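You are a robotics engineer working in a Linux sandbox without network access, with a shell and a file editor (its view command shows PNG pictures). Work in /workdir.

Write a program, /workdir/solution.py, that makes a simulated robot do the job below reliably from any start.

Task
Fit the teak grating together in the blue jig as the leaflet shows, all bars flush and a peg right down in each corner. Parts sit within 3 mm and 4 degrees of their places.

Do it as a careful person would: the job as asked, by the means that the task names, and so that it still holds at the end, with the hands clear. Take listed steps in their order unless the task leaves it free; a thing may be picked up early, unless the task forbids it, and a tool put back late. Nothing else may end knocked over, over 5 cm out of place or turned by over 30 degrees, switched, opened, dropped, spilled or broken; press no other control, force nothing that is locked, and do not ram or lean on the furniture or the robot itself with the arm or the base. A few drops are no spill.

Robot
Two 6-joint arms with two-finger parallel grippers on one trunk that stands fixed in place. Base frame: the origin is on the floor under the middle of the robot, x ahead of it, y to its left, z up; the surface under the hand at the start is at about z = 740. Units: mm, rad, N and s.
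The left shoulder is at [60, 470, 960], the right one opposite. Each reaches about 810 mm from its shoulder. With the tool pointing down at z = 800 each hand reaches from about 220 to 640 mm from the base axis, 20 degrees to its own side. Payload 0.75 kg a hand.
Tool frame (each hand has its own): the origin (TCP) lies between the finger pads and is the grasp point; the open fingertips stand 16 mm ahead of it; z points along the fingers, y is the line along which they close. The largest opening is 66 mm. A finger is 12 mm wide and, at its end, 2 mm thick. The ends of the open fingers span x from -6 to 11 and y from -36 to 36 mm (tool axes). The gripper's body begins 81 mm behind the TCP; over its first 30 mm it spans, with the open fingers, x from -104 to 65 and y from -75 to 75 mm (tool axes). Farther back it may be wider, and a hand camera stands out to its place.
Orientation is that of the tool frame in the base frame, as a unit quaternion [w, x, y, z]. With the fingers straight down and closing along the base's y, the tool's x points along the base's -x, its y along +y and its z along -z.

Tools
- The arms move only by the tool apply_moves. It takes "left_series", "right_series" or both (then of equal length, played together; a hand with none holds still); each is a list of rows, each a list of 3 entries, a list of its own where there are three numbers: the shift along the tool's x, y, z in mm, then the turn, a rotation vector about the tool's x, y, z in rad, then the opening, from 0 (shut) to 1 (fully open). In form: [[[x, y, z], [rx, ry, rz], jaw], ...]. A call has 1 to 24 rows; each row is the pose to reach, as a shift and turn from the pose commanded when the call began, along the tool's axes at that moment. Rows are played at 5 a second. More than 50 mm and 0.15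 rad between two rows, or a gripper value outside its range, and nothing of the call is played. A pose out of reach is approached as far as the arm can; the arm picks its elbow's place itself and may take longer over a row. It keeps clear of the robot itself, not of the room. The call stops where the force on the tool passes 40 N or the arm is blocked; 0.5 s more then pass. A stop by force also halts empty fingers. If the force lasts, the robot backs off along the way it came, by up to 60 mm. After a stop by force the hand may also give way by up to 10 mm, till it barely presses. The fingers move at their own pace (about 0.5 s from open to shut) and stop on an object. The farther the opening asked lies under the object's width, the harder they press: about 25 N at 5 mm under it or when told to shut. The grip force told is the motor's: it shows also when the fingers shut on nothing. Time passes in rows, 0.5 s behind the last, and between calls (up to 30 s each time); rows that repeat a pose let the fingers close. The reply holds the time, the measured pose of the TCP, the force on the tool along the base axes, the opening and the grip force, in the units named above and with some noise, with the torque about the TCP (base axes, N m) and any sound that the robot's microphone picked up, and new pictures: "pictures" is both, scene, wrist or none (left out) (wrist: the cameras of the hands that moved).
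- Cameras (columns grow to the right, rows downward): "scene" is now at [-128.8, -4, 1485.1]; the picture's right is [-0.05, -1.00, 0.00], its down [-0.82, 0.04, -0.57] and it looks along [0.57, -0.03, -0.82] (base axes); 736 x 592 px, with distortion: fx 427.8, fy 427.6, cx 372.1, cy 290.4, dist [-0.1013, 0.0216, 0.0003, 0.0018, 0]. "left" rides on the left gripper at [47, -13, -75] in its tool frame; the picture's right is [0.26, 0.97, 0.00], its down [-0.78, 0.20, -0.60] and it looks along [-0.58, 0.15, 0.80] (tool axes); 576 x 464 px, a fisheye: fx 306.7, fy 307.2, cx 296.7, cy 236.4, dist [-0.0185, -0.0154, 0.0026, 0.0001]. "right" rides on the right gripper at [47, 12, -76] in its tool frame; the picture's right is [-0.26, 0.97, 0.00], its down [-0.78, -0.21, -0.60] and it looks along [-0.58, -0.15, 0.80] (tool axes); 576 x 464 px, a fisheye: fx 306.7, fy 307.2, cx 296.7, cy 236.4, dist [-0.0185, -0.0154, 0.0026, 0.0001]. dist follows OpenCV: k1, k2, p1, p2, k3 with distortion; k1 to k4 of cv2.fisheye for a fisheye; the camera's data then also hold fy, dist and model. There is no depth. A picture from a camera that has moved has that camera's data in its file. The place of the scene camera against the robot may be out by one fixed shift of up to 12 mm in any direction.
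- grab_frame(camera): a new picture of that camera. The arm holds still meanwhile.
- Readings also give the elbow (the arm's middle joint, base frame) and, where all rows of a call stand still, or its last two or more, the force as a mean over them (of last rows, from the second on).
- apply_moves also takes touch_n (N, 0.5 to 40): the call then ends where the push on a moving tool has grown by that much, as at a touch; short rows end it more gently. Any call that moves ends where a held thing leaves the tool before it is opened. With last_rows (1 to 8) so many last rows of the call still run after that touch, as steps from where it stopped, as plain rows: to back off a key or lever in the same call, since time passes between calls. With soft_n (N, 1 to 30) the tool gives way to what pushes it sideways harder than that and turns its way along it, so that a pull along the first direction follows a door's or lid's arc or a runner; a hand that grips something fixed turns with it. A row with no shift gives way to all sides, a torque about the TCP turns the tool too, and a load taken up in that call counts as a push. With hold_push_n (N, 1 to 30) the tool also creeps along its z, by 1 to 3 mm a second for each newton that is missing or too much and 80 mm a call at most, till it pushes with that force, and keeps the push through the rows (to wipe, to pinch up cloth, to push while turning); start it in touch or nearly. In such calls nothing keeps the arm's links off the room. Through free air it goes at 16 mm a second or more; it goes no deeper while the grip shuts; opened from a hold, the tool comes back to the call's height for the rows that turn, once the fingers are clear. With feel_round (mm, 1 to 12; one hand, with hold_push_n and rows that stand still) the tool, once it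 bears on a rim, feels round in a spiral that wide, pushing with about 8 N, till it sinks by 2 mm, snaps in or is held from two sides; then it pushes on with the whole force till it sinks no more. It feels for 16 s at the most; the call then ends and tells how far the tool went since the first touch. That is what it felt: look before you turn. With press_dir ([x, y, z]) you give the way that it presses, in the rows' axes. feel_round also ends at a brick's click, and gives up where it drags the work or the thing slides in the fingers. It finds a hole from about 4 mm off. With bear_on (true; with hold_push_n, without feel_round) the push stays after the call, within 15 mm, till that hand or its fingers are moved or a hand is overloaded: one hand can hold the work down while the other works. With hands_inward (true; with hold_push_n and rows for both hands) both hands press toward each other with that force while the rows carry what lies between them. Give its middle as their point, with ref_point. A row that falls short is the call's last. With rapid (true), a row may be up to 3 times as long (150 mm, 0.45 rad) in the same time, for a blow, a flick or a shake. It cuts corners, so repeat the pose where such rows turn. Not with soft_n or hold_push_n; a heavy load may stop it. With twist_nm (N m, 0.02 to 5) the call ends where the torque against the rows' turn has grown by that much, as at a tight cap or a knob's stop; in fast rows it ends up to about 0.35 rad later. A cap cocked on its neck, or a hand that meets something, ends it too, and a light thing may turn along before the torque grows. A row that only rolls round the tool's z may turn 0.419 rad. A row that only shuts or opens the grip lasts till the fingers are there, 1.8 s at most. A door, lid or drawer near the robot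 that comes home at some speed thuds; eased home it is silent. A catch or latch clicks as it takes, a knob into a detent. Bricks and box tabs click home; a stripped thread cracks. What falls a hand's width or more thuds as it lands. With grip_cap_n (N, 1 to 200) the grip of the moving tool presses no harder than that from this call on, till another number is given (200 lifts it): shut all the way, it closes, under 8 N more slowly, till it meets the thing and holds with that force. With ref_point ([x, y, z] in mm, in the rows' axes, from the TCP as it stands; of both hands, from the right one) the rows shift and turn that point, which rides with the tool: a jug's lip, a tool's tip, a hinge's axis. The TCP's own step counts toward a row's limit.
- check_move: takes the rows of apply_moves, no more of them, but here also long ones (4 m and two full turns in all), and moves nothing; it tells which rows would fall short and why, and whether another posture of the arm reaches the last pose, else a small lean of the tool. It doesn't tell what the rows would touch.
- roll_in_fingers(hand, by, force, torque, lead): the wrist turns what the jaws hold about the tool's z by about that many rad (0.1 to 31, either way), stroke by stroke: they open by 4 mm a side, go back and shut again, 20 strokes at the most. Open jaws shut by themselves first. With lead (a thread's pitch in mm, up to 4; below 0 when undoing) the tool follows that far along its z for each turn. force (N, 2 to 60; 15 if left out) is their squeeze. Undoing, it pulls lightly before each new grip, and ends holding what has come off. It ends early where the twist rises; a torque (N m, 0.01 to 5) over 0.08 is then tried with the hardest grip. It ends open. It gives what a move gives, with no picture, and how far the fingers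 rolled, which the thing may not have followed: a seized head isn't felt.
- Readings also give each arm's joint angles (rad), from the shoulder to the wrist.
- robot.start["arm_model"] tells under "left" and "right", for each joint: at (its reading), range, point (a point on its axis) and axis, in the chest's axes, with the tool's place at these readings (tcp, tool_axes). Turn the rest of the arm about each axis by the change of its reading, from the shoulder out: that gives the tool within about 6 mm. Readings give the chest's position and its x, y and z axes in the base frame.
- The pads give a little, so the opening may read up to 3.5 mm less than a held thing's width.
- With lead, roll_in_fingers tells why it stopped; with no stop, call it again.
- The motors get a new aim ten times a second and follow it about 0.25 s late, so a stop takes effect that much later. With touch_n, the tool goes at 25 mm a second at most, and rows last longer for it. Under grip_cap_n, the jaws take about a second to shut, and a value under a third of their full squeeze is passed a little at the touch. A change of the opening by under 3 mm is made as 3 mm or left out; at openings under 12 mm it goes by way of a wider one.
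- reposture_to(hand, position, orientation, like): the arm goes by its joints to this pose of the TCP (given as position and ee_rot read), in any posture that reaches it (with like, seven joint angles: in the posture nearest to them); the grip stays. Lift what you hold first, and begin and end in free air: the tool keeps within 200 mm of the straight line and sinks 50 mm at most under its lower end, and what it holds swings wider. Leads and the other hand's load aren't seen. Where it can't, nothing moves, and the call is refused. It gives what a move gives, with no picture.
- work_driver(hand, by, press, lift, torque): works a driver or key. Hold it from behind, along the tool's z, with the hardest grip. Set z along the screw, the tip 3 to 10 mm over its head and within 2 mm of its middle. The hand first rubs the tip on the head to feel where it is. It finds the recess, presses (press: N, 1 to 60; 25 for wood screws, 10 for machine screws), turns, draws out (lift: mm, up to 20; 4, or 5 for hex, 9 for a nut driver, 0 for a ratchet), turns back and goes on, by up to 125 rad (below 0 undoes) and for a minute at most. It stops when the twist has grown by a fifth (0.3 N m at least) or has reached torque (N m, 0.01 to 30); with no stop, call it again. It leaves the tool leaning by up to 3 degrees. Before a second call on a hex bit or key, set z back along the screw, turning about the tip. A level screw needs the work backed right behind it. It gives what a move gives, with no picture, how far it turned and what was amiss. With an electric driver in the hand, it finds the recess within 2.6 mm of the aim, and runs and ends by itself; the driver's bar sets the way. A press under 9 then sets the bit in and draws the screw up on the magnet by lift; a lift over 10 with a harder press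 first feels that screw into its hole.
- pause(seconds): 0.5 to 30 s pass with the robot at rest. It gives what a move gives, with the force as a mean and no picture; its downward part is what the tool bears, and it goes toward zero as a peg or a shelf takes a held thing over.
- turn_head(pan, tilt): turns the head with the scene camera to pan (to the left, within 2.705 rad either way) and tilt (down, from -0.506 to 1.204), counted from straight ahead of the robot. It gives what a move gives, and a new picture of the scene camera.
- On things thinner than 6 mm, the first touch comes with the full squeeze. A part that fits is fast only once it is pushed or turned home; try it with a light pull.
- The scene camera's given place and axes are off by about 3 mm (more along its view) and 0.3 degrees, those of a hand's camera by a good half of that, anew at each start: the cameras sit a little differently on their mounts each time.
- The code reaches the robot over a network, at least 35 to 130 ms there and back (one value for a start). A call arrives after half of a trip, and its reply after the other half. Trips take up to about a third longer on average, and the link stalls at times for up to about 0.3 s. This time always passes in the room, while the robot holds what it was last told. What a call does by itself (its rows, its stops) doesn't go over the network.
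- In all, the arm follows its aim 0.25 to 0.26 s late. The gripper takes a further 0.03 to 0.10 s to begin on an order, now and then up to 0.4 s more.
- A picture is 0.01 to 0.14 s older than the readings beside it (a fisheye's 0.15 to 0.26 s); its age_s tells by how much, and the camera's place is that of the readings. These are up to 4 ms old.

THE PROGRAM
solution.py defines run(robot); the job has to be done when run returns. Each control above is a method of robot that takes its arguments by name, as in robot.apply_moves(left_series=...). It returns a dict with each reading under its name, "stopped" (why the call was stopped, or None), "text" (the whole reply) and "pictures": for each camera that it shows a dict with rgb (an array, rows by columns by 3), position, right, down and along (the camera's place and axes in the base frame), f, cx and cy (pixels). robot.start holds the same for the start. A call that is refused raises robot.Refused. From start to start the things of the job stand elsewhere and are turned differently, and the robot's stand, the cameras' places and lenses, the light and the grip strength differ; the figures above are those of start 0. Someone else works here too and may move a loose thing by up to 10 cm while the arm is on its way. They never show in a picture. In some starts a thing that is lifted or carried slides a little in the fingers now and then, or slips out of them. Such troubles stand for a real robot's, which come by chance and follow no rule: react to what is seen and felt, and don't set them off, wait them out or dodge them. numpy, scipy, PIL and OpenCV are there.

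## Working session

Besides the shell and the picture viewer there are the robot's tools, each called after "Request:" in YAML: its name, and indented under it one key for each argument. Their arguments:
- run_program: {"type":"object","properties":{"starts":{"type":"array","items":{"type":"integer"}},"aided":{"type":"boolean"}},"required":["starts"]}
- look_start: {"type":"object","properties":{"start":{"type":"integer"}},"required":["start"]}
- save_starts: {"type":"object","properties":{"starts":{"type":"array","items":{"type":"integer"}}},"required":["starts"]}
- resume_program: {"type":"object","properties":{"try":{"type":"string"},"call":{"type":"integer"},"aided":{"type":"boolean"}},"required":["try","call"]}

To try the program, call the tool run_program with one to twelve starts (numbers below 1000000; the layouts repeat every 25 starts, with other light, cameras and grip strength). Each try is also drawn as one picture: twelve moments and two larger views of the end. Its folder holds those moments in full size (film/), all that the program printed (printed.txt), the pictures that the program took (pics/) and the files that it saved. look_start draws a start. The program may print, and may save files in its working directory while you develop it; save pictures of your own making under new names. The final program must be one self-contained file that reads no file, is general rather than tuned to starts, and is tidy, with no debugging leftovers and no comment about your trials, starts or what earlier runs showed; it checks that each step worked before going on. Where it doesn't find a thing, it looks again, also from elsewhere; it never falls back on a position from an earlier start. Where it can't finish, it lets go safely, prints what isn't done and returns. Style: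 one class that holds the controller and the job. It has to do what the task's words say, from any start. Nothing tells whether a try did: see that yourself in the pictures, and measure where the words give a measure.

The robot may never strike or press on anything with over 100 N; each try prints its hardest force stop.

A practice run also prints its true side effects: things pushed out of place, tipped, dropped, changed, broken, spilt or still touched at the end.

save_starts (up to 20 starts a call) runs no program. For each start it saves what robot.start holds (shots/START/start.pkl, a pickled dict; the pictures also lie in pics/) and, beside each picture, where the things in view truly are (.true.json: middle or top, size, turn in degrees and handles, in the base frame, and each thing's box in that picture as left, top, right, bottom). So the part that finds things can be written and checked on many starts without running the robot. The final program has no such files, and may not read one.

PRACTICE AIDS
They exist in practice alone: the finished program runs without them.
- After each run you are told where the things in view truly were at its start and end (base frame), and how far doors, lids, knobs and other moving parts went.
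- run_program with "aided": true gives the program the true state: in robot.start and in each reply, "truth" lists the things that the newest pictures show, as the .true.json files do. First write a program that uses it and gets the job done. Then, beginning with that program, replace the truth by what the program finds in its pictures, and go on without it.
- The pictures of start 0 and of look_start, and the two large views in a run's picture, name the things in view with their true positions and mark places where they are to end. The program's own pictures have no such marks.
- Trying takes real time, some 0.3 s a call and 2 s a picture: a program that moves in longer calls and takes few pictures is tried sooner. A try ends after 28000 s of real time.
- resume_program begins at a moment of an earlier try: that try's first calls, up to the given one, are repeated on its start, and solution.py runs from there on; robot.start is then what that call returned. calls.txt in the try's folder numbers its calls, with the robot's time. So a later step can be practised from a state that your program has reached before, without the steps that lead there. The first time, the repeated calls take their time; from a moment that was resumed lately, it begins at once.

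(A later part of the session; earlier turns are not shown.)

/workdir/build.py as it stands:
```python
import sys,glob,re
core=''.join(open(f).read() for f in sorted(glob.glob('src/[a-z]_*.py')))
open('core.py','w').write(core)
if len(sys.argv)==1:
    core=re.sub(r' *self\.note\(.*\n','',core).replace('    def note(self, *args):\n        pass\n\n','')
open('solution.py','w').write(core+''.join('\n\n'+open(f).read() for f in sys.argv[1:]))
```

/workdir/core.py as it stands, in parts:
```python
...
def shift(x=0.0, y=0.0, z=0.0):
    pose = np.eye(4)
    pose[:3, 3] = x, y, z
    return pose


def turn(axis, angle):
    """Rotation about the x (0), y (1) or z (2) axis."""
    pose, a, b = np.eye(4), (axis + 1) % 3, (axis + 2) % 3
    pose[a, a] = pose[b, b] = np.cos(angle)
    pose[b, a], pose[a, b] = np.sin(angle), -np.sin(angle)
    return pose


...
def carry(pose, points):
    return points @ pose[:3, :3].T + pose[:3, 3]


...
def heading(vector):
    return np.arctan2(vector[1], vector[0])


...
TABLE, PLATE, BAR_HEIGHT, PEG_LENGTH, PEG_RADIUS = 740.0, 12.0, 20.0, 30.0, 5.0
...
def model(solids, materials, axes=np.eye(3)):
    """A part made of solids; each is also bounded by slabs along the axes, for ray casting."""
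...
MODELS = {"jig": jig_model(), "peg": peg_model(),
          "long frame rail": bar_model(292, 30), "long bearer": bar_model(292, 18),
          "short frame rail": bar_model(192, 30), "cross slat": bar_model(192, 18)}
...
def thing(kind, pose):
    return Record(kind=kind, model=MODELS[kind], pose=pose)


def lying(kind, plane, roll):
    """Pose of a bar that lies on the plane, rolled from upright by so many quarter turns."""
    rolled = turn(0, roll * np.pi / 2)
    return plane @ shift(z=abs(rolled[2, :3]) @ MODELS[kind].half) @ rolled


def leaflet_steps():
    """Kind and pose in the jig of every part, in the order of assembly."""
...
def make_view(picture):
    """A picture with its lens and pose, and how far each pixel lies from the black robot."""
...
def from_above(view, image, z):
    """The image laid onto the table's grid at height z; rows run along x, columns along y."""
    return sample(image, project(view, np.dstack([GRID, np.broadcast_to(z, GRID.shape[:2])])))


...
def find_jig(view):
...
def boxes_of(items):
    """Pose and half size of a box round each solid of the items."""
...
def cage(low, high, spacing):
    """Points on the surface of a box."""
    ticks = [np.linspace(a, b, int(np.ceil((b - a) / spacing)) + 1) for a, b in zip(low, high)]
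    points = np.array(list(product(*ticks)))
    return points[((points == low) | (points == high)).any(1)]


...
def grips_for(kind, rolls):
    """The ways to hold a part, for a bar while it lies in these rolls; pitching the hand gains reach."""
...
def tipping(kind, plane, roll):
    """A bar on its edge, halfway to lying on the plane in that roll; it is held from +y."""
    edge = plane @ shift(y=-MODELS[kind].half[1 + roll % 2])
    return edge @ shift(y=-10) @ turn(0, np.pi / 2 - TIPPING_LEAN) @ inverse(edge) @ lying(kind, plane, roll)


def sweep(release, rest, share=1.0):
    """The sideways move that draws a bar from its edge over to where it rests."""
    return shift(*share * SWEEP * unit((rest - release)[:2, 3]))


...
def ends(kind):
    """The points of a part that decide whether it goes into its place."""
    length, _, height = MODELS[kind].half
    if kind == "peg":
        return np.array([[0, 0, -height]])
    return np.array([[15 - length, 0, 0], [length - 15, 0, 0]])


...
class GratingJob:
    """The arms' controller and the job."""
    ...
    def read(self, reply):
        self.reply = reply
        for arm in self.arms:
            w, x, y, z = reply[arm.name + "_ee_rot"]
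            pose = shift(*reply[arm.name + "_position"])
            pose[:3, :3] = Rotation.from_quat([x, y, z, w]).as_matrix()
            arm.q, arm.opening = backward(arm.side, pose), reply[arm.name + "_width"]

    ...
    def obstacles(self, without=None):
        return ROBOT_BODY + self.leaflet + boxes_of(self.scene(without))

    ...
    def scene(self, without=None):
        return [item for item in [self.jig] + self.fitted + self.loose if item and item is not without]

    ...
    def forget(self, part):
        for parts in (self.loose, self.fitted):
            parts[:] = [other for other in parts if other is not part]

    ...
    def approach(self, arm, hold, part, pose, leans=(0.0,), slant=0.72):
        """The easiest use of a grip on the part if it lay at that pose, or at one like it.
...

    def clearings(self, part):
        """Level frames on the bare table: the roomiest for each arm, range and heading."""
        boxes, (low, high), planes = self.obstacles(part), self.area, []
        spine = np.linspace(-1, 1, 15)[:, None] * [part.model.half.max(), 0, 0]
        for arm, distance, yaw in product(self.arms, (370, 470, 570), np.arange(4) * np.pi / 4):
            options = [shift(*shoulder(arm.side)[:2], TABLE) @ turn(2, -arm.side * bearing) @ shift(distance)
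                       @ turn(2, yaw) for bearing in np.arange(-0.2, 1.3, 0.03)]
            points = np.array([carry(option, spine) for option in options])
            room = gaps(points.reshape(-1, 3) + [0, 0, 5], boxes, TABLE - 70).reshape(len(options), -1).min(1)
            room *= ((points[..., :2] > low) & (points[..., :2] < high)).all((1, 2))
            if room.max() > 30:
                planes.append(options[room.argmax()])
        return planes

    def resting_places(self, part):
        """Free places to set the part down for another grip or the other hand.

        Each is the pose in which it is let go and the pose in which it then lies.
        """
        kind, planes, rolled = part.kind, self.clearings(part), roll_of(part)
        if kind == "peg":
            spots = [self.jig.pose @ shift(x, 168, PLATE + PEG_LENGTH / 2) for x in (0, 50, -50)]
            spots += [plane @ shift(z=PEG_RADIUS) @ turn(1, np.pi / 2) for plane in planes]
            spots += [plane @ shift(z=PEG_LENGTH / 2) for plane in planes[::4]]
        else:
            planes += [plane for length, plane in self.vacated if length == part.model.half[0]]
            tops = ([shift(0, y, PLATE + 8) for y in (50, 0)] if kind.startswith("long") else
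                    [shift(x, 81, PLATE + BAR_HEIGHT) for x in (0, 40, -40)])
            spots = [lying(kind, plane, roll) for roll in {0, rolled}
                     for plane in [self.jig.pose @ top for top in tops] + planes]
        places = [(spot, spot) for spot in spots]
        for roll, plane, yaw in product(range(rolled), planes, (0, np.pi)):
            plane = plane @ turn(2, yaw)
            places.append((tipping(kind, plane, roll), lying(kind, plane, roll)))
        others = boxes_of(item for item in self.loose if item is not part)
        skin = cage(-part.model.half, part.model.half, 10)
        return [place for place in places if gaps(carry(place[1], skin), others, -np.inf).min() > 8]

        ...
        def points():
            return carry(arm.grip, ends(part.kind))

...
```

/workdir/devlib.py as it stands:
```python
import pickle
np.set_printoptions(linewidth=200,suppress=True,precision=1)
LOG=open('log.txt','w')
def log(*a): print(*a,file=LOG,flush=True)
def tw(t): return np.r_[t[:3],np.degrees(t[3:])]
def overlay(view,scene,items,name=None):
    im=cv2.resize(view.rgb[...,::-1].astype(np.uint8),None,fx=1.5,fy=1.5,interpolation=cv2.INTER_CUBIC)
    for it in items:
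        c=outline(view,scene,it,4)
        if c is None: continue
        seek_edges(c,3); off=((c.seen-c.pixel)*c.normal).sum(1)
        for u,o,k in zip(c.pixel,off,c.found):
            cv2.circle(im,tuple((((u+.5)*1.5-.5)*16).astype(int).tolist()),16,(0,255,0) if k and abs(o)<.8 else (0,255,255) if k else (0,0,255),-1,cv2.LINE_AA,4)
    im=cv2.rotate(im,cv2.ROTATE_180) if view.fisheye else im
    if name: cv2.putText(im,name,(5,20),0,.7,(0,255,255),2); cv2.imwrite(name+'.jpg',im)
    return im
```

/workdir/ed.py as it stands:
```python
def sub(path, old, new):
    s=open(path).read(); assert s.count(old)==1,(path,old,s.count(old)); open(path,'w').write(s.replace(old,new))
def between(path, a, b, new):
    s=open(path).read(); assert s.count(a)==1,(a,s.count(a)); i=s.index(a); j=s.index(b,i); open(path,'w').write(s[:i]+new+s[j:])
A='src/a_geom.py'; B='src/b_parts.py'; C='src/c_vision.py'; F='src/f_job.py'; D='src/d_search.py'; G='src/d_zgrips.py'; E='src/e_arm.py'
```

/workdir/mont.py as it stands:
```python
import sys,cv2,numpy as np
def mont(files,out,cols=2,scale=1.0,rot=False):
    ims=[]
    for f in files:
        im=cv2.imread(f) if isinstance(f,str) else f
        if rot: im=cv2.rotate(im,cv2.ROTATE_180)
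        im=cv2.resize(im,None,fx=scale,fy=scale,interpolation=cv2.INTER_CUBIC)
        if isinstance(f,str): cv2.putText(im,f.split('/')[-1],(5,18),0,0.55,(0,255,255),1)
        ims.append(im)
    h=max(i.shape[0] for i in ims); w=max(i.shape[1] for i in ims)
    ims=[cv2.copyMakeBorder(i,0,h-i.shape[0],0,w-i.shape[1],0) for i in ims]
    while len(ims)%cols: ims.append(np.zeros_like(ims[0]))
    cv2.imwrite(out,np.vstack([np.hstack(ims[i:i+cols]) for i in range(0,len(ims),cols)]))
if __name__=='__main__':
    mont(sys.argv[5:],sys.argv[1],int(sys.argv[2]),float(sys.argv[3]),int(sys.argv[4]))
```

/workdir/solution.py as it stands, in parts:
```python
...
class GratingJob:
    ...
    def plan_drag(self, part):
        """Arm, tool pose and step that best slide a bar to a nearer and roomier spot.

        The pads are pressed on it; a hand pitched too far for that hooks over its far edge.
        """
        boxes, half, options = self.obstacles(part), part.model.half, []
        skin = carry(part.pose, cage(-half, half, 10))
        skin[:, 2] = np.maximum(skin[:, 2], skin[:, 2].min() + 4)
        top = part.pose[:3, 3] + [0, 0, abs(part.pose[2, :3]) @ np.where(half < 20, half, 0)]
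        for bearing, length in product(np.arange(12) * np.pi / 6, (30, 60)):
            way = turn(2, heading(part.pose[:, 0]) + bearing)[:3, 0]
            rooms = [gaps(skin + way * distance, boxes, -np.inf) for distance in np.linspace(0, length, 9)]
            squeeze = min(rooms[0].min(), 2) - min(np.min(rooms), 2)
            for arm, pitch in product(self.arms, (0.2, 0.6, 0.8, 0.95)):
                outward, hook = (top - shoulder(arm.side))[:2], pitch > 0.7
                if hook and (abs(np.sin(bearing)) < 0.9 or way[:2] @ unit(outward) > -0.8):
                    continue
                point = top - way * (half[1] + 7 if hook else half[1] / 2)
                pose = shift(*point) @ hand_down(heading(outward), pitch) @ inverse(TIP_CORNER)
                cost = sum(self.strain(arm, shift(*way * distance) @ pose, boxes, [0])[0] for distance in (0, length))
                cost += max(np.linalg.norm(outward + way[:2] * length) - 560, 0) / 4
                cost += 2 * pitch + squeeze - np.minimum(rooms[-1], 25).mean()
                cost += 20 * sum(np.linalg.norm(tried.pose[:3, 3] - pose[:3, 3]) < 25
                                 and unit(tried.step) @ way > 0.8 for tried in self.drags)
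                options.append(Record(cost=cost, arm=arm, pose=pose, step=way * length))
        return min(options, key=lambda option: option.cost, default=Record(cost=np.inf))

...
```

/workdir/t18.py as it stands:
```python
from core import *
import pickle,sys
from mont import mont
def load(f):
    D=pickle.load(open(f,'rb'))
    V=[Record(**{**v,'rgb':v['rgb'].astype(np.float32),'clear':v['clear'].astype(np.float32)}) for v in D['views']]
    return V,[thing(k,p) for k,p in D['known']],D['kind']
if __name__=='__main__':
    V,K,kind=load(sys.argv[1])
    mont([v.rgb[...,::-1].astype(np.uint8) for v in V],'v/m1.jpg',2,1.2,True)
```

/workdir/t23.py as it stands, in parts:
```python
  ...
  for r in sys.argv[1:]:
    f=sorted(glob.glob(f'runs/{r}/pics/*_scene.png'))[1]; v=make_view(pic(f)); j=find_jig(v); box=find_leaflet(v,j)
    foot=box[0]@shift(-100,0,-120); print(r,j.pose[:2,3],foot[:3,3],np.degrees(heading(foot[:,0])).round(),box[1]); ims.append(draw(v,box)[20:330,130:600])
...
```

View /workdir/v/m1.jpg

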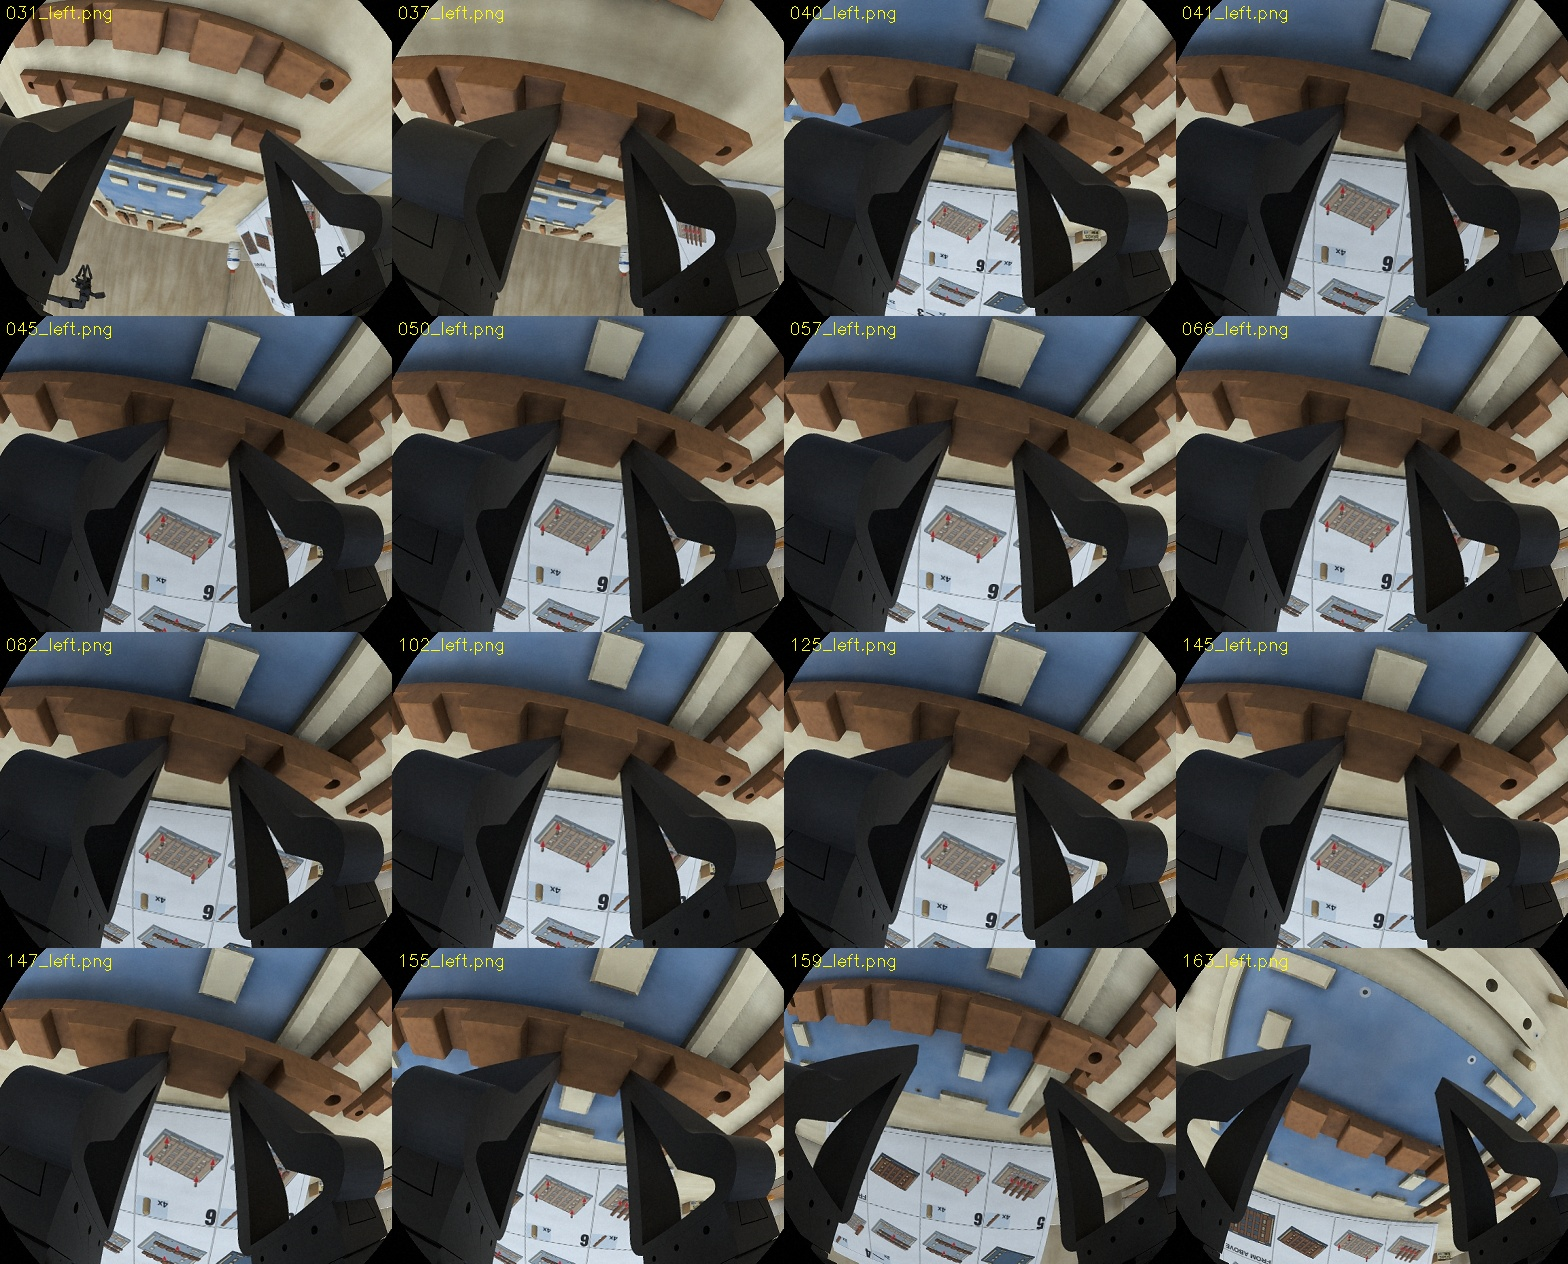

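```bash
cd /workdir && ls shots | tr '\n' ' '; for f in t33 t34 t35 t36; do echo "--- $f"; head -c 1500 $f.py; done; cat devstress.py
```

```text
0 1 10 11 2 3 4 5 6 7 8 9 --- t33
from t32 import *
import multiprocessing as mp
cv2.setNumThreads(1)
def one(seed):
    r=np.random.default_rng(seed)
    J=GratingJob(Record(start=D0['start'])); jx,jy=r.choice([465,515,565]),r.choice([-110,-60,-10,40,90])
    J.jig=thing('jig',shift(jx,jy,TABLE)@turn(2,np.pi/2)); J.steps=[(k,J.jig.pose@p) for k,p in leaflet_steps()]
    n=10+r.integers(4); J.fitted=[thing(k,p) for k,p in J.steps[:n]]; J.area=np.array([jx-215,-480.]),np.array([720,480.])
    J.leaflet=[(shift(*J.jig.pose[:3, 3] + [200, 0, 0]) @ turn(1, 0.5) @ shift(100, 0, 120), np.array([100, 200, 220]))]
    B=boxes_of(J.scene()); stand=r.random()<.3
    while 1:
        p=np.array([jx+r.uniform(-235,-60),jy+r.uniform(-260,260)]); yaw=r.uniform(0,np.pi)
        z=surface(J.scene(),p[None])[0]
        if z>TABLE+13: continue
        pose=shift(*p,z+15) if stand else shift(*p,z+5)@turn(2,yaw)@turn(1,np.pi/2)
        pts=np.array([[5*np.cos(a),5*np.sin(a),h] for a in np.arange(12)*np.pi/6 for h in np.linspace(-15,15,7)])
        if gaps(carry(shift(z=.1)@pose,pts),B).min()<0: continue
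        if r.random()<.5:
            d=shift(*turn(2,r.uniform(0,7))[:2,0])
            for k in range(60):
                n2=d@pose
                if gaps(carry(shift(z=.1)@n2,pts),B).min()<0 or n2[0,3]<jx-235 or abs(surface(J.scene(),n2[None,:2,3])[0]-z)>1: break
                pose=n2
        break
    part=thing('peg',pose); J.loose=[part]; t=time.time(); plan=J.plan(part,J.steps[n][1])
    return seed,(jx,jy),n,'stand' i--- t34
from t18 import *
np.set_printoptions(linewidth=200,suppress=True,precision=2)
def crop(v,K,p,r=26,z=6):
    c=project(v,p.pose[None,:3,3])[0].round().astype(int); im=np.pad(v.rgb[...,::-1],((r,r),(r,r),(0,0))).astype(np.uint8)
    if not(0<=c[0]<576 and 0<=c[1]<464): return np.zeros((2*r*z,2*r*z,3),np.uint8)
    im=cv2.resize(im[c[1]:c[1]+2*r,c[0]:c[0]+2*r],None,fx=z,fy=z,interpolation=cv2.INTER_CUBIC)
    k=outline(v,K+[p],p,3)
    if k:
        seek_edges(k,3); off=((k.seen-k.pixel)*k.normal).sum(1)
        for u,o,f in zip(k.pixel,off,k.found): cv2.circle(im,tuple(((u-c+r+.5)*z).astype(int).tolist()),2,(0,255,0) if f and abs(o)<1.3 else (255,0,0) if f else (0,0,255),-1)
    return im
if __name__=='__main__':
    rows=[]
    for f in sys.argv[1:]:
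        V,K,kind=load(f); P=find_pegs(V,K)
        for p in P[:1]:
            print(f,p.pose[:3,3],p.pose[:3,2],p.met,p.in_sight); rows.append(np.hstack([crop(v,K,p) for v in V]))
            v=V[0]; c=project(v,p.pose[None,:3,3])[0].round().astype(int); print(chroma(v.rgb[c[1]-2:c[1]+3,c[0]-2:c[0]+3].mean((0,1))),v.rgb[c[1],c[0]],chroma(np.median(v.rgb[c[1]-30:c[1]+30,c[0]-30:c[0]+30],axis=(0,1))),np.median(v.rgb[c[1]-30:c[1]+30,c[0]-30:c[0]+30],axis=(0,1)))
    cv2.imwrite('v/m1.jpg',np.vstack(rows))
--- t35
from t18 import *
import re,glob,time,multiprocessing as mp
from t27 import truth
def one(f):
    V,K,kind=load(f)
    if kind!='peg': return None
    T=truth(f); F=find_pegs(V,K)
    T=[x for x in T if x[0][2]>700 and not any(np.linalg.norm(k.pose[:3,3]-x[0])<15 and k.kind==kind for k in K)]
    out=[]
    for b in F:
        m=min(T,key=lambda x:np.linalg.norm(b.pose[:3,3]-x[0]),default=None); tilt=np.degrees(np.arccos(abs(b.pose[2,2]).clip(0,1)))
        d=b.pose[:3,3]-m[0] if m else np.full(3,99)
        ok=m and np.linalg.norm(d[:2])<17 and abs(d[2])<3 and abs(tilt-m[2])<12
        out.append(f"{'ok' if ok else 'x'}{b.met}/{b.in_sight}")
    return f"{f[5:-4].replace('_start',':').replace('round','')} {[x[0][2] for x in T]} {' '.join(out)}"
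if __name__=='__main__':
    fs=sorted(glob.glob('runs/03[45]*/round*.pkl')+glob.glob('runs/026*/round*.pkl'),key=lambda f:(f[:16],len(f),f))
    fs=[f for f in fs if pickle.load(open(f,'rb'))['kind']=='peg']
    fs=[f for f in fs if not re.search(r'034_start80/round(1[3-9]|2[0-9])|034_start81/round(1[1-9]|2[0-9])|035_start82/round(9|1[0-9]|2[0-9])',f)]
    with mp.Pool(2) as p: print('\n'.join(r for r in p.map(one,fs) if r))
--- t36
from t18 import *
import re,glob,time,multiprocessing as mp
cv2.setNumThreads(1)
def one(f):
    V,K,kind=load(f); n=re.findall(r'round(\d+)',f)[0]
    l=[l for l in open(f.rsplit('/',1)[0]+'/log.txt') if l.startswith(f'ROUND {n} ')][0]; spot=np.array(l[l.index('[')+1:l.index(']')].split(),float)
    steps=[K[0].pose@p for _,p in leaflet_steps()]; out=[]
    for p in K[1:]:
        if not any(np.allclose(p.pose,s) for s in steps) and np.linalg.norm(p.pose[:2,3]-spot)<150:
            s=refine(V,[k for k in K if k is not p],resting(thing(p.kind,p.pose),6,.04),(5,3,3)); out.append((p.kind,s.met,s.in_sight,f))
    return out
if __name__=='__main__':
    fs=sorted(glob.glob('runs/03[345]*/round*.pkl'))
    fs=[f for f in fs if not re.search(r'034_start78/round[1-9].\.|034_start80/round(1[3-9]|2[0-9])|034_start81/round(1[1-9]|2[0-9])|035_start82/round(9|1[0-9]|2[0-9])',f)]
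    with mp.Pool(2) as p: R=sum(p.map(one,fs),[])
    R.sort(key=lambda r:r[1]/(r[2]+1)); print(len(R))
    for r in [r for r in R if r[2]>8][:22]: print(r, 'FORGET' if r[1]<.4*r[2]-6 else '')
MAXT=20
_pg=peg_grips; ENDS=[False]
def peg_grips():
    G=_pg()
    if ENDS[0]:
        for g in G:
            if g.width==30: g.cost-=18
    return G
class Stress(Dev):
    hit=-1; mode=None; P=(0.25,0.06,0.06); PP=(0.6,0,0); nd=0
    def plan(s,part,place,arm=None):
        if not arm and ENDS[0]:
            G=[(a,h) for a in s.arms for h in _pg() if h.width==30]
            a,h=min(G,key=lambda o:o[1].cost+s.approach(*o,part,part.pose).cost); ENDS[0]=False
            if np.isfinite(s.approach(a,h,part,part.pose).cost): return Record(cost=1,part=part,arm=a,hold=h,final=False,release=0,rest=0)
        return super().plan(part,place,arm)
    def drag(s,*a):
        s.nd+=1
        if s.nd>6: raise SystemExit
        super().drag(*a)
    def take(s,plan):
        super().take(plan); s.mode=None; arm=plan.arm; part=arm.held
        if s.hit==len(s.fitted): return
        P=s.PP if part.kind=='peg' else s.P
        s.mode=s.rng.choice(['lift','way','place',''],p=[*P,1-sum(P)])
        if s.mode=='lift':
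            a0=s.rng.uniform(.5,.95)*s.rng.choice([-1,1])*(0.4 if part.kind=='peg' else 1); t=s.tool(arm)
            for a in (a0,-a0,a0*.7,-a0*.7,0):
                pose=shift(z=5)@part.pose@turn(0,a)@inverse(arm.grip)
                path=np.array([s.joints_for(arm,t@from_twist(to_twist(inverse(t)@pose)*k/8)) for k in range(9)])
                if np.isfinite(s.strain(arm,pose,s.obstacles(part),[66])[0]) and abs(np.diff(path,axis=0)).max()<.3 and path[:,4].min()>.3: break
            s.follow(arm,path[1:]); ENDS[0]=part.kind=='peg' and s.rng.random()<.6; s.drop(arm,f'lift {a:.1f}')
    def drop(s,arm,why):
        s.hit=len(s.fitted); s.mode=None; log('DROP',why,arm.held.pose[:3,3]); arm.held=None
        s.set_jaw(arm,min(66,arm.opening+16)); s.set_jaw(arm,0); raise RuntimeError('dropped')
    def follow(s,arm,path,*a,**how):
        if arm.held and s.mode in('way','place') and len(path)>5:
            n=len(path) if s.mode=='place' else max(1,int(len(path)*s.rng.uniform(.3,.95)))
            super().follow(arm,path[:n]); s.drop(arm,s.mode)
        return super().follow(arm,path,*a,**how)
def run(robot):
    J=Stress(robot); J.rng=np.random.default_rng(int(robot.start['pictures']['scene']['rgb'].sum())+SEED)
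    try: J.run()
    except SystemExit: print('gave up')
    finally: print('legs',J.legs,'seats',J.seats,'troubles',J.troubles,'fitted',len(J.fitted))
SEED=0
```

Request:
save_starts:
  starts: [12,13,14,15,16,17,18,19,20,21,22,23,24]

```text
shots/12: start.pkl, pics/000_scene.true.json, pics/000_right.true.json, pics/000_left.true.json
shots/13: start.pkl, pics/000_scene.true.json, pics/000_right.true.json, pics/000_left.true.json
shots/14: start.pkl, pics/000_scene.true.json, pics/000_right.true.json, pics/000_left.true.json
shots/15: start.pkl, pics/000_scene.true.json, pics/000_right.true.json, pics/000_left.true.json
shots/16: start.pkl, pics/000_scene.true.json, pics/000_right.true.json, pics/000_left.true.json
shots/17: start.pkl, pics/000_scene.true.json, pics/000_right.true.json, pics/000_left.true.json
shots/18: start.pkl, pics/000_scene.true.json, pics/000_right.true.json, pics/000_left.true.json
shots/19: start.pkl, pics/000_scene.true.json, pics/000_right.true.json, pics/000_left.true.json
shots/20: start.pkl, pics/000_scene.true.json, pics/000_right.true.json, pics/000_left.true.json
shots/21: start.pkl, pics/000_scene.true.json, pics/000_right.true.json, pics/000_left.true.json
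shots/22: start.pkl, pics/000_scene.true.json, pics/000_right.true.json, pics/000_left.true.json
shots/23: start.pkl, pics/000_scene.true.json, pics/000_right.true.json, pics/000_left.true.json
shots/24: start.pkl, pics/000_scene.true.json, pics/000_right.true.json, pics/000_left.true.json
```

```bash
cd /workdir && cat > t41.py <<'EOF'
import glob,json,cv2,numpy as np
from core import *
from mont import mont
def overview(run):
    f=sorted(glob.glob(run+'/pics/*_scene.png'))[1]
    pic=json.load(open(f[:-4]+'.json')); pic['rgb']=cv2.imread(f)[...,::-1].copy(); pic.setdefault('model','pinhole')
    return make_view(pic)
RUNS=sorted(glob.glob('runs/03[789]_start*'))
if __name__=='__main__':
    ims=[]
    for r in RUNS[::2][:12]:
        v=overview(r); j=find_jig(v)
        im=from_above(v,v.rgb,TABLE)[::-1,::-1,::-1].astype(np.uint8).copy()
        cv2.putText(im,r[9:]+str(j.pose[:2,3].round()),(5,25),0,.9,(0,255,255),2); ims.append(im)
    mont(ims,'v/m1.jpg',3,.65)
EOF
python t41.py; cat t32.py | head -30
```

```text
from t18 import *
import time
np.set_printoptions(linewidth=200,suppress=True,precision=2)
D0=pickle.load(open('runs/009_start0/data.pkl','rb'))
def job(f):
    V,K,kind=load(f)
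    J=GratingJob(Record(start=D0['start'])); J.jig=K[0]
    J.steps=[(k,J.jig.pose@p) for k,p in leaflet_steps()]
    for k in K[1:]:
        m=[p for kk,p in J.steps if kk==k.kind and np.allclose(k.pose,p)]
        if m: k.pose=m[0]; J.fitted.append(k)
        else: J.loose.append(k)
    J.area=np.array([J.jig.pose[0,3]-215,-520.]),np.array([760,560.])
    J.leaflet=[(shift(*J.jig.pose[:3, 3] + [200, 0, 0]) @ turn(1, 0.5) @ shift(100, 0, 120), np.array([100, 200, 220]))]
    part=(find_pegs(V,K) if kind=='peg' else find_bars(V,[kind],K))[0]; J.loose.append(part)
    return J,part,[p for k,p in J.open_steps() if k==kind][0]
def why(J,arm,hold,part,pose):
    out=[]
    for like in likenesses(part.kind):
        t=pose@like@hold.pose
        if abs(t[2,1])<.2 and t[2,2]<-.5:
            q=true_backward(arm.side,t,arm.errors); boxes=J.obstacles(part)+boxes_of([thing(part.kind,pose)])
            out.append((round(slack(q),2),round(slack(true_backward(arm.side,shift(z=40)@t,arm.errors)),2),round(max(gaps(carry(t,finger_points(o)),boxes).min() for o in hold.openings),1),round(gaps(carry(t,HAND_BODY),boxes).min(),1)))
    return [tuple(map(float,o)) for o in out]
if __name__=='__main__':
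    J,part,place=job(sys.argv[1]); print(part.pose[:3].ravel(),place[:3,3])
    t=time.time(); plan=J.plan(part,place); print('cost',plan.cost,time.time()-t)
    for arm in J.arms:
        for h in grips_for(part.kind,range(roll_of(part)+1)):
            w=why(J,arm,h,part,part.pose)
```

View /workdir/v/m1.jpg

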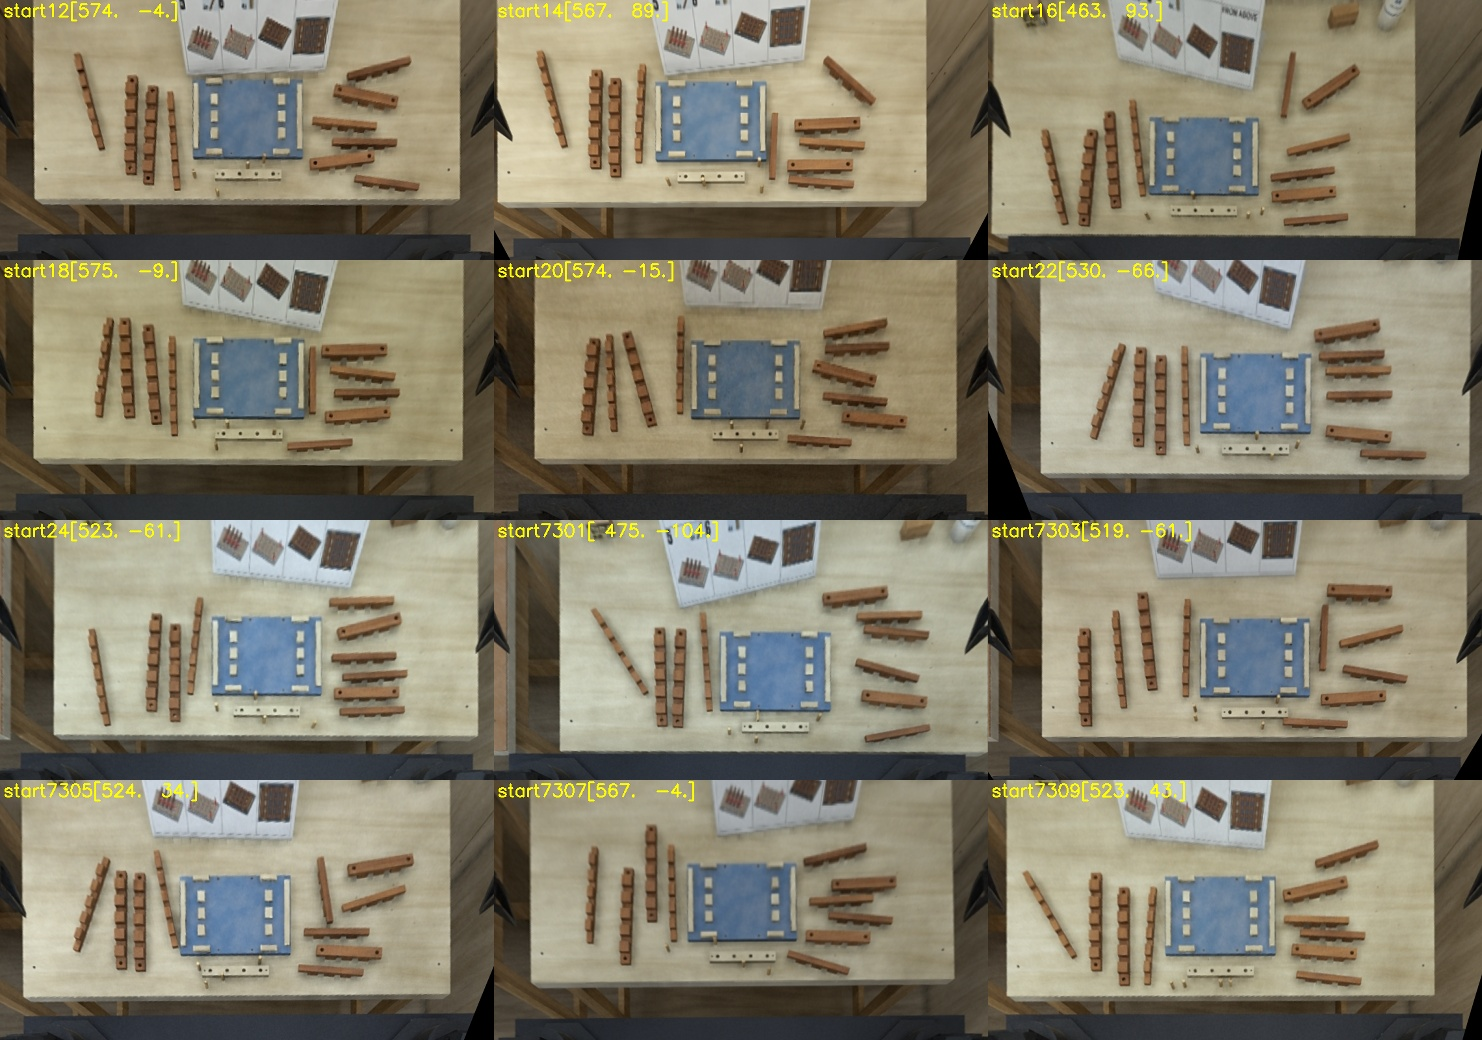

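```bash
cd /workdir && python - <<'EOF'
import json
T=json.load(open('shots/12/pics/000_scene.true.json'))
print(type(T)); print(str(T)[:900])
for s in range(25):
    N=set()
    T=json.load(open(f'shots/{s}/pics/000_scene.true.json'))
    T=T if isinstance(T,list) else T['things']
    print(s,len(T),[ (t['name'],t['centre']) for t in T if 'jig' in t['name']],end='; ')
EOF
grep -n "self.area" src/*.py
```

```text
<class 'dict'>
{'time_s': 0.0, 'things': [{'name': 'long frame rail', 'centre': [547.0, 340.0, 750.0], 'size': [292.0, 30.0, 20.0], 'yaw': -1.0, 'tilt': 0, 'foot_top_z': [740.0, 760.0], 'box': [266, 195, 298, 266]}, {'name': 'long bearer', 'centre': [500.0, 214.0, 750.0], 'size': [292.0, 18.0, 20.0], 'yaw': 4.0, 'tilt': 0, 'foot_top_z': [740.0, 760.0], 'box': [313, 207, 330, 283]}, {'name': 'long bearer', 'centre': [619.0, 467.0, 750.0], 'size': [292.0, 18.0, 20.0], 'yaw': -166.0, 'tilt': 0, 'foot_top_z': [740.0, 760.0], 'box': [247, 181, 259, 244]}, {'name': 'long frame rail', 'centre': [517.0, 283.0, 750.0], 'size': [292.0, 30.0, 20.0], 'yaw': -3.0, 'tilt': 0, 'foot_top_z': [740.0, 760.0], 'box': [282, 211, 312, 276]}, {'name': 'short frame rail', 'centre': [436.0, -291.0, 750.0], 'size': [192.0, 30.0, 20.0], 'yaw': -83.0, 'tilt': 0, 'foot_top_z': [740.0, 760.0], 'box': [462, 264, 530, 278]}, {'name'
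0 14 []; 1 14 []; 2 14 []; 3 14 []; 4 14 []; 5 14 []; 6 14 []; 7 14 []; 8 14 []; 9 14 []; 10 14 []; 11 14 []; 12 13 []; 13 14 []; 14 14 []; 15 14 []; 16 15 []; 17 14 []; 18 14 []; 19 14 []; 20 14 []; 21 14 []; 22 14 []; 23 14 []; 24 14 []; src/e_arm.py:39:        self.jig = self.area = self.part = None
src/e_arm.py:153:                fault += abs(middles - np.clip(middles, *self.area)).max() / 4
src/f_job.py:36:        self.area = corners[:, :2].min(0), corners[:, :2].max(0)
src/f_job.py:144:        raster = product(*(np.linspace(low, high, int((high - low) / 170) + 2) for low, high in zip(*self.area)))
src/f_job.py:218:        boxes, (low, high), planes = self.obstacles(part), self.area, []
```

```bash
cd /workdir && cp core.py core_old.py && python - <<'EOF'
from ed import *
sub(F,'''        boxes, (low, high), planes = self.obstacles(part), self.area, []
''','''        boxes, planes = self.obstacles(part), []
''')
sub(F,'''            room *= ((points[..., :2] > low) & (points[..., :2] < high)).all((1, 2))
''','''            room = np.minimum(room, self.inset(points).min(1))
''')
sub(F,'''    def clearings(self, part):
''','''    def inset(self, points):
        """How far points lie inside the area of the parts, beyond which the table may end."""
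        low, high = self.area
        return np.minimum(points[..., :2] - low, high - points[..., :2]).min(-1)

    def clearings(self, part):
''')
sub(F,'''            plane = plane @ turn(2, yaw)
            places.append((tipping(kind, plane, roll), lying(kind, plane, roll)))
        others = boxes_of(item for item in self.loose if item is not part)
        skin = cage(-part.model.half, part.model.half, 10)
''','''            release, rest = (pose(kind, plane @ turn(2, yaw), roll) for pose in (tipping, lying))
            if self.inset(carry(sweep(release, rest, 2) @ rest, ends(kind))).min() > 0:
                places.append((release, rest))
        others = boxes_of(item for item in self.loose if item is not part)
        skin = cage(-part.model.half, part.model.half, 10)
''')
EOF
python build.py devlib.py devrun.py
cat > t42.py <<'EOF'
import sys,json,pickle,glob,time,importlib,multiprocessing as mp,numpy as np,cv2
C=importlib.import_module(sys.argv[1]); globals().update({k:v for k,v in vars(C).items() if not k.startswith('__')})
cv2.setNumThreads(1)
def setup(s):
    start=pickle.load(open(f'shots/{s}/start.pkl','rb'))
    T=json.load(open(f'shots/{s}/pics/000_scene.true.json'))['things']
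    J=GratingJob(Record(start=start))
    return J,T
JIG={0:(515,-60),1:(465,-110),2:(565,-10),3:(515,-60),4:(565,-10),5:(515,40),6:(465,90),7:(565,-10),8:(565,90),9:(515,40),10:(465,-110),11:(515,-60),12:(565,-10),13:(465,-60),14:(565,90),15:(515,40),16:(465,90),17:(515,90),18:(565,-10),19:(515,-60),20:(565,-10),21:(465,-60),22:(515,-60),23:(515,40),24:(515,-60)}
def one(a):
    s,n,roll=a; r=np.random.default_rng(s*100+n)
    J,T=setup(s); jx,jy=JIG[s]
    J.jig=thing('jig',shift(jx,jy,TABLE)@turn(2,np.pi/2)); J.steps=[(k,J.jig.pose@p) for k,p in leaflet_steps()]
    J.leaflet=[(shift(*J.jig.pose[:3, 3] + [170, 0, 0]) @ turn(1, 0.5) @ shift(100, 0, 120), np.array([100, 220, 220]))]
    J.loose=[thing(t['name'] if t['name'] in MODELS else 'peg',shift(*t['centre'])@turn(2,np.radians(t['yaw']))@turn(1,np.pi/2*(t['centre'][2]<746))) for t in T if 'leaf' not in t['name']]
    corners=np.concatenate([carry(i.pose,i.model.edges[:,0]) for i in J.scene()]); J.area=corners[:,:2].min(0),corners[:,:2].max(0)
    if hasattr(J,'widen'): J.widen()
    for k,p in J.steps[:n+1]:
        c=[q for q in J.loose if q.kind==k]; part=c[r.integers(len(c))]
        plane=shift(*part.pose[:2,3],TABLE)@turn(2,heading(part.pose[:2,0])); J.vacated.append((part.model.half[0],plane))
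        if p is not J.steps[n][1]: J.forget(part); part.pose=p; J.fitted.append(part)
    part.pose=lying(part.kind,plane@turn(2,np.pi*r.integers(2)),roll)
    plan=J.plan(part,J.steps[n][1])
    take=min(J.approach(a,h,part,part.pose,h.leans).cost for a in J.arms for h in grips_for(part.kind,range(roll+1)))
    m=min(carry(sweep(plan.release,plan.rest)@plan.rest if plan.release is not plan.rest else plan.rest,ends(part.kind))[:,0])-(jx-240)
    return s,n,roll,round(float(plan.cost),1),round(float(take),1),'final' if plan.final else 'stage' if plan.release is plan.rest else 'tip',round(m)
if __name__=='__main__':
    jobs=[(s,n,1+(s+n)%3//2) for s in range(25) for n in (0,2,4,5,7)]
    with mp.Pool(2) as p: R=p.map(one,jobs,2)
    pickle.dump(R,open(f'v/plans_{sys.argv[1]}.pkl','wb'))
    F=[r for r in R if np.isfinite(r[3])]
    print(len(F),'of',len(R),'finite; takeable',sum(np.isfinite(r[4]) for r in R),'median cost',np.median([r[3] for r in F]),'margins',sorted(r[6] for r in F)[:16])
    print([r[:3] for r in R if not np.isfinite(r[3]) and np.isfinite(r[4])])
EOF
export OMP_NUM_THREADS=1 OPENBLAS_NUM_THREADS=1; time timeout 560 python t42.py core
```

```text
real	9m20.007s
user	0m0.454s
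sys	0m0.051s
```

```bash
cd /workdir && pkill -f t42.py; export OMP_NUM_THREADS=1 OPENBLAS_NUM_THREADS=1; timeout 300 python - <<'EOF'
import sys,time; sys.argv=['x','core']
exec(open('t42.py').read().split("if __name__")[0])
for a in [(8,5,1),(0,0,1),(3,2,2)]:
    t=time.time(); print(one(a),round(time.time()-t,1),flush=True)
EOF
```

```text
(8, 5, 1, 10.7, 0.3, 'tip', 104) 7.3
(0, 0, 1, 11.2, 0.2, 'final', 321) 4.5
(3, 2, 2, 15.8, 0.1, 'tip', 52) 12.7
```

```bash
cd /workdir && export OMP_NUM_THREADS=1 OPENBLAS_NUM_THREADS=1; python t42.py core > v/p_new.txt 2>&1; python t42.py core_old > v/p_old.txt 2>&1; cat v/p_new.txt v/p_old.txt
```

```text
Still running in the background as job /tmp/bash_jobs.1000/437490d96d84 (pid 12271).
```

```bash
cd /workdir; cat v/p_new.txt; echo ---; cat v/p_old.txt; cat /tmp/bash_jobs.1000/437490d96d84/rc 2>/dev/null; pgrep -af t42.py
```

```text
124 of 125 finite; takeable 122 median cost 11.25 margins [49, 51, 52, 55, 57, 57, 59, 61, 63, 65, 65, 65, 71, 74, 74, 74]
[]
---
124 of 125 finite; takeable 122 median cost 11.2 margins [16, 20, 34, 35, 39, 47, 47, 49, 49, 57, 63, 64, 65, 70, 72, 73]
[]
0
```

```bash
cd /workdir && python - <<'EOF'
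from ed import *
sub(F,'''            if self.inset(carry(sweep(release, rest, 2) @ rest, ends(kind))).min() > 0:
                places.append((release, rest))
''','''            landings = [carry(sweep(release, rest, share) @ rest, ends(kind)) for share in (-1, 2)]
            if self.inset(np.array(landings)).min() > 0:  # even if it falls back or is drawn too far
                places.append((release, rest))
''')
sub(F,'''            way = turn(2, heading(part.pose[:, 0]) + bearing)[:3, 0]
''','''            way = turn(2, heading(part.pose[:, 0]) + bearing)[:3, 0]
            if self.inset(top + way * length) < min(self.inset(top), 20):
                continue
''')
EOF
python build.py devlib.py devrun.py && grep -n -A14 "def inset" solution.py | head -20; cat lg.sh
```

```text
1369:    def inset(self, points):
1370-        """How far points lie inside the area of the parts, beyond which the table may end."""
1371-        low, high = self.area
1372-        return np.minimum(points[..., :2] - low, high - points[..., :2]).min(-1)
1373-
1374-    def clearings(self, part):
1375-        """Level frames on the bare table: the roomiest for each arm, range and heading."""
1376-        boxes, planes = self.obstacles(part), []
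1377-        spine = np.linspace(-1, 1, 15)[:, None] * [part.model.half.max(), 0, 0]
1378-        for arm, distance, yaw in product(self.arms, (370, 470, 570), np.arange(4) * np.pi / 4):
1379-            options = [shift(*shoulder(arm.side)[:2], TABLE) @ turn(2, -arm.side * bearing) @ shift(distance)
1380-                       @ turn(2, yaw) for bearing in np.arange(-0.2, 1.3, 0.03)]
1381-            points = np.array([carry(option, spine) for option in options])
1382-            room = gaps(points.reshape(-1, 3) + [0, 0, 5], boxes, TABLE - 70).reshape(len(options), -1).min(1)
1383-            room = np.minimum(room, self.inset(points).min(1))
grep -h "TAKE\|TROUBLE\|FOUND\|ROUND\|DROP\|INSPECT\|DRAG\|SHOW\|left \[\|left  \[\|STOP" runs/$1/log.txt | sed -e 's/array//g; s/  */ /g; s/\[ /[/g; s/\. / /g; s/\.,/,/g; s/\.\]/]/g; s/\.0\b//g; s/ F \[[^]]*\]//; s/long frame rail/LR/; s/short frame rail/SR/; s/long bearer/LB/; s/cross slat/CS/' | cut -c1-${2:-190}
```

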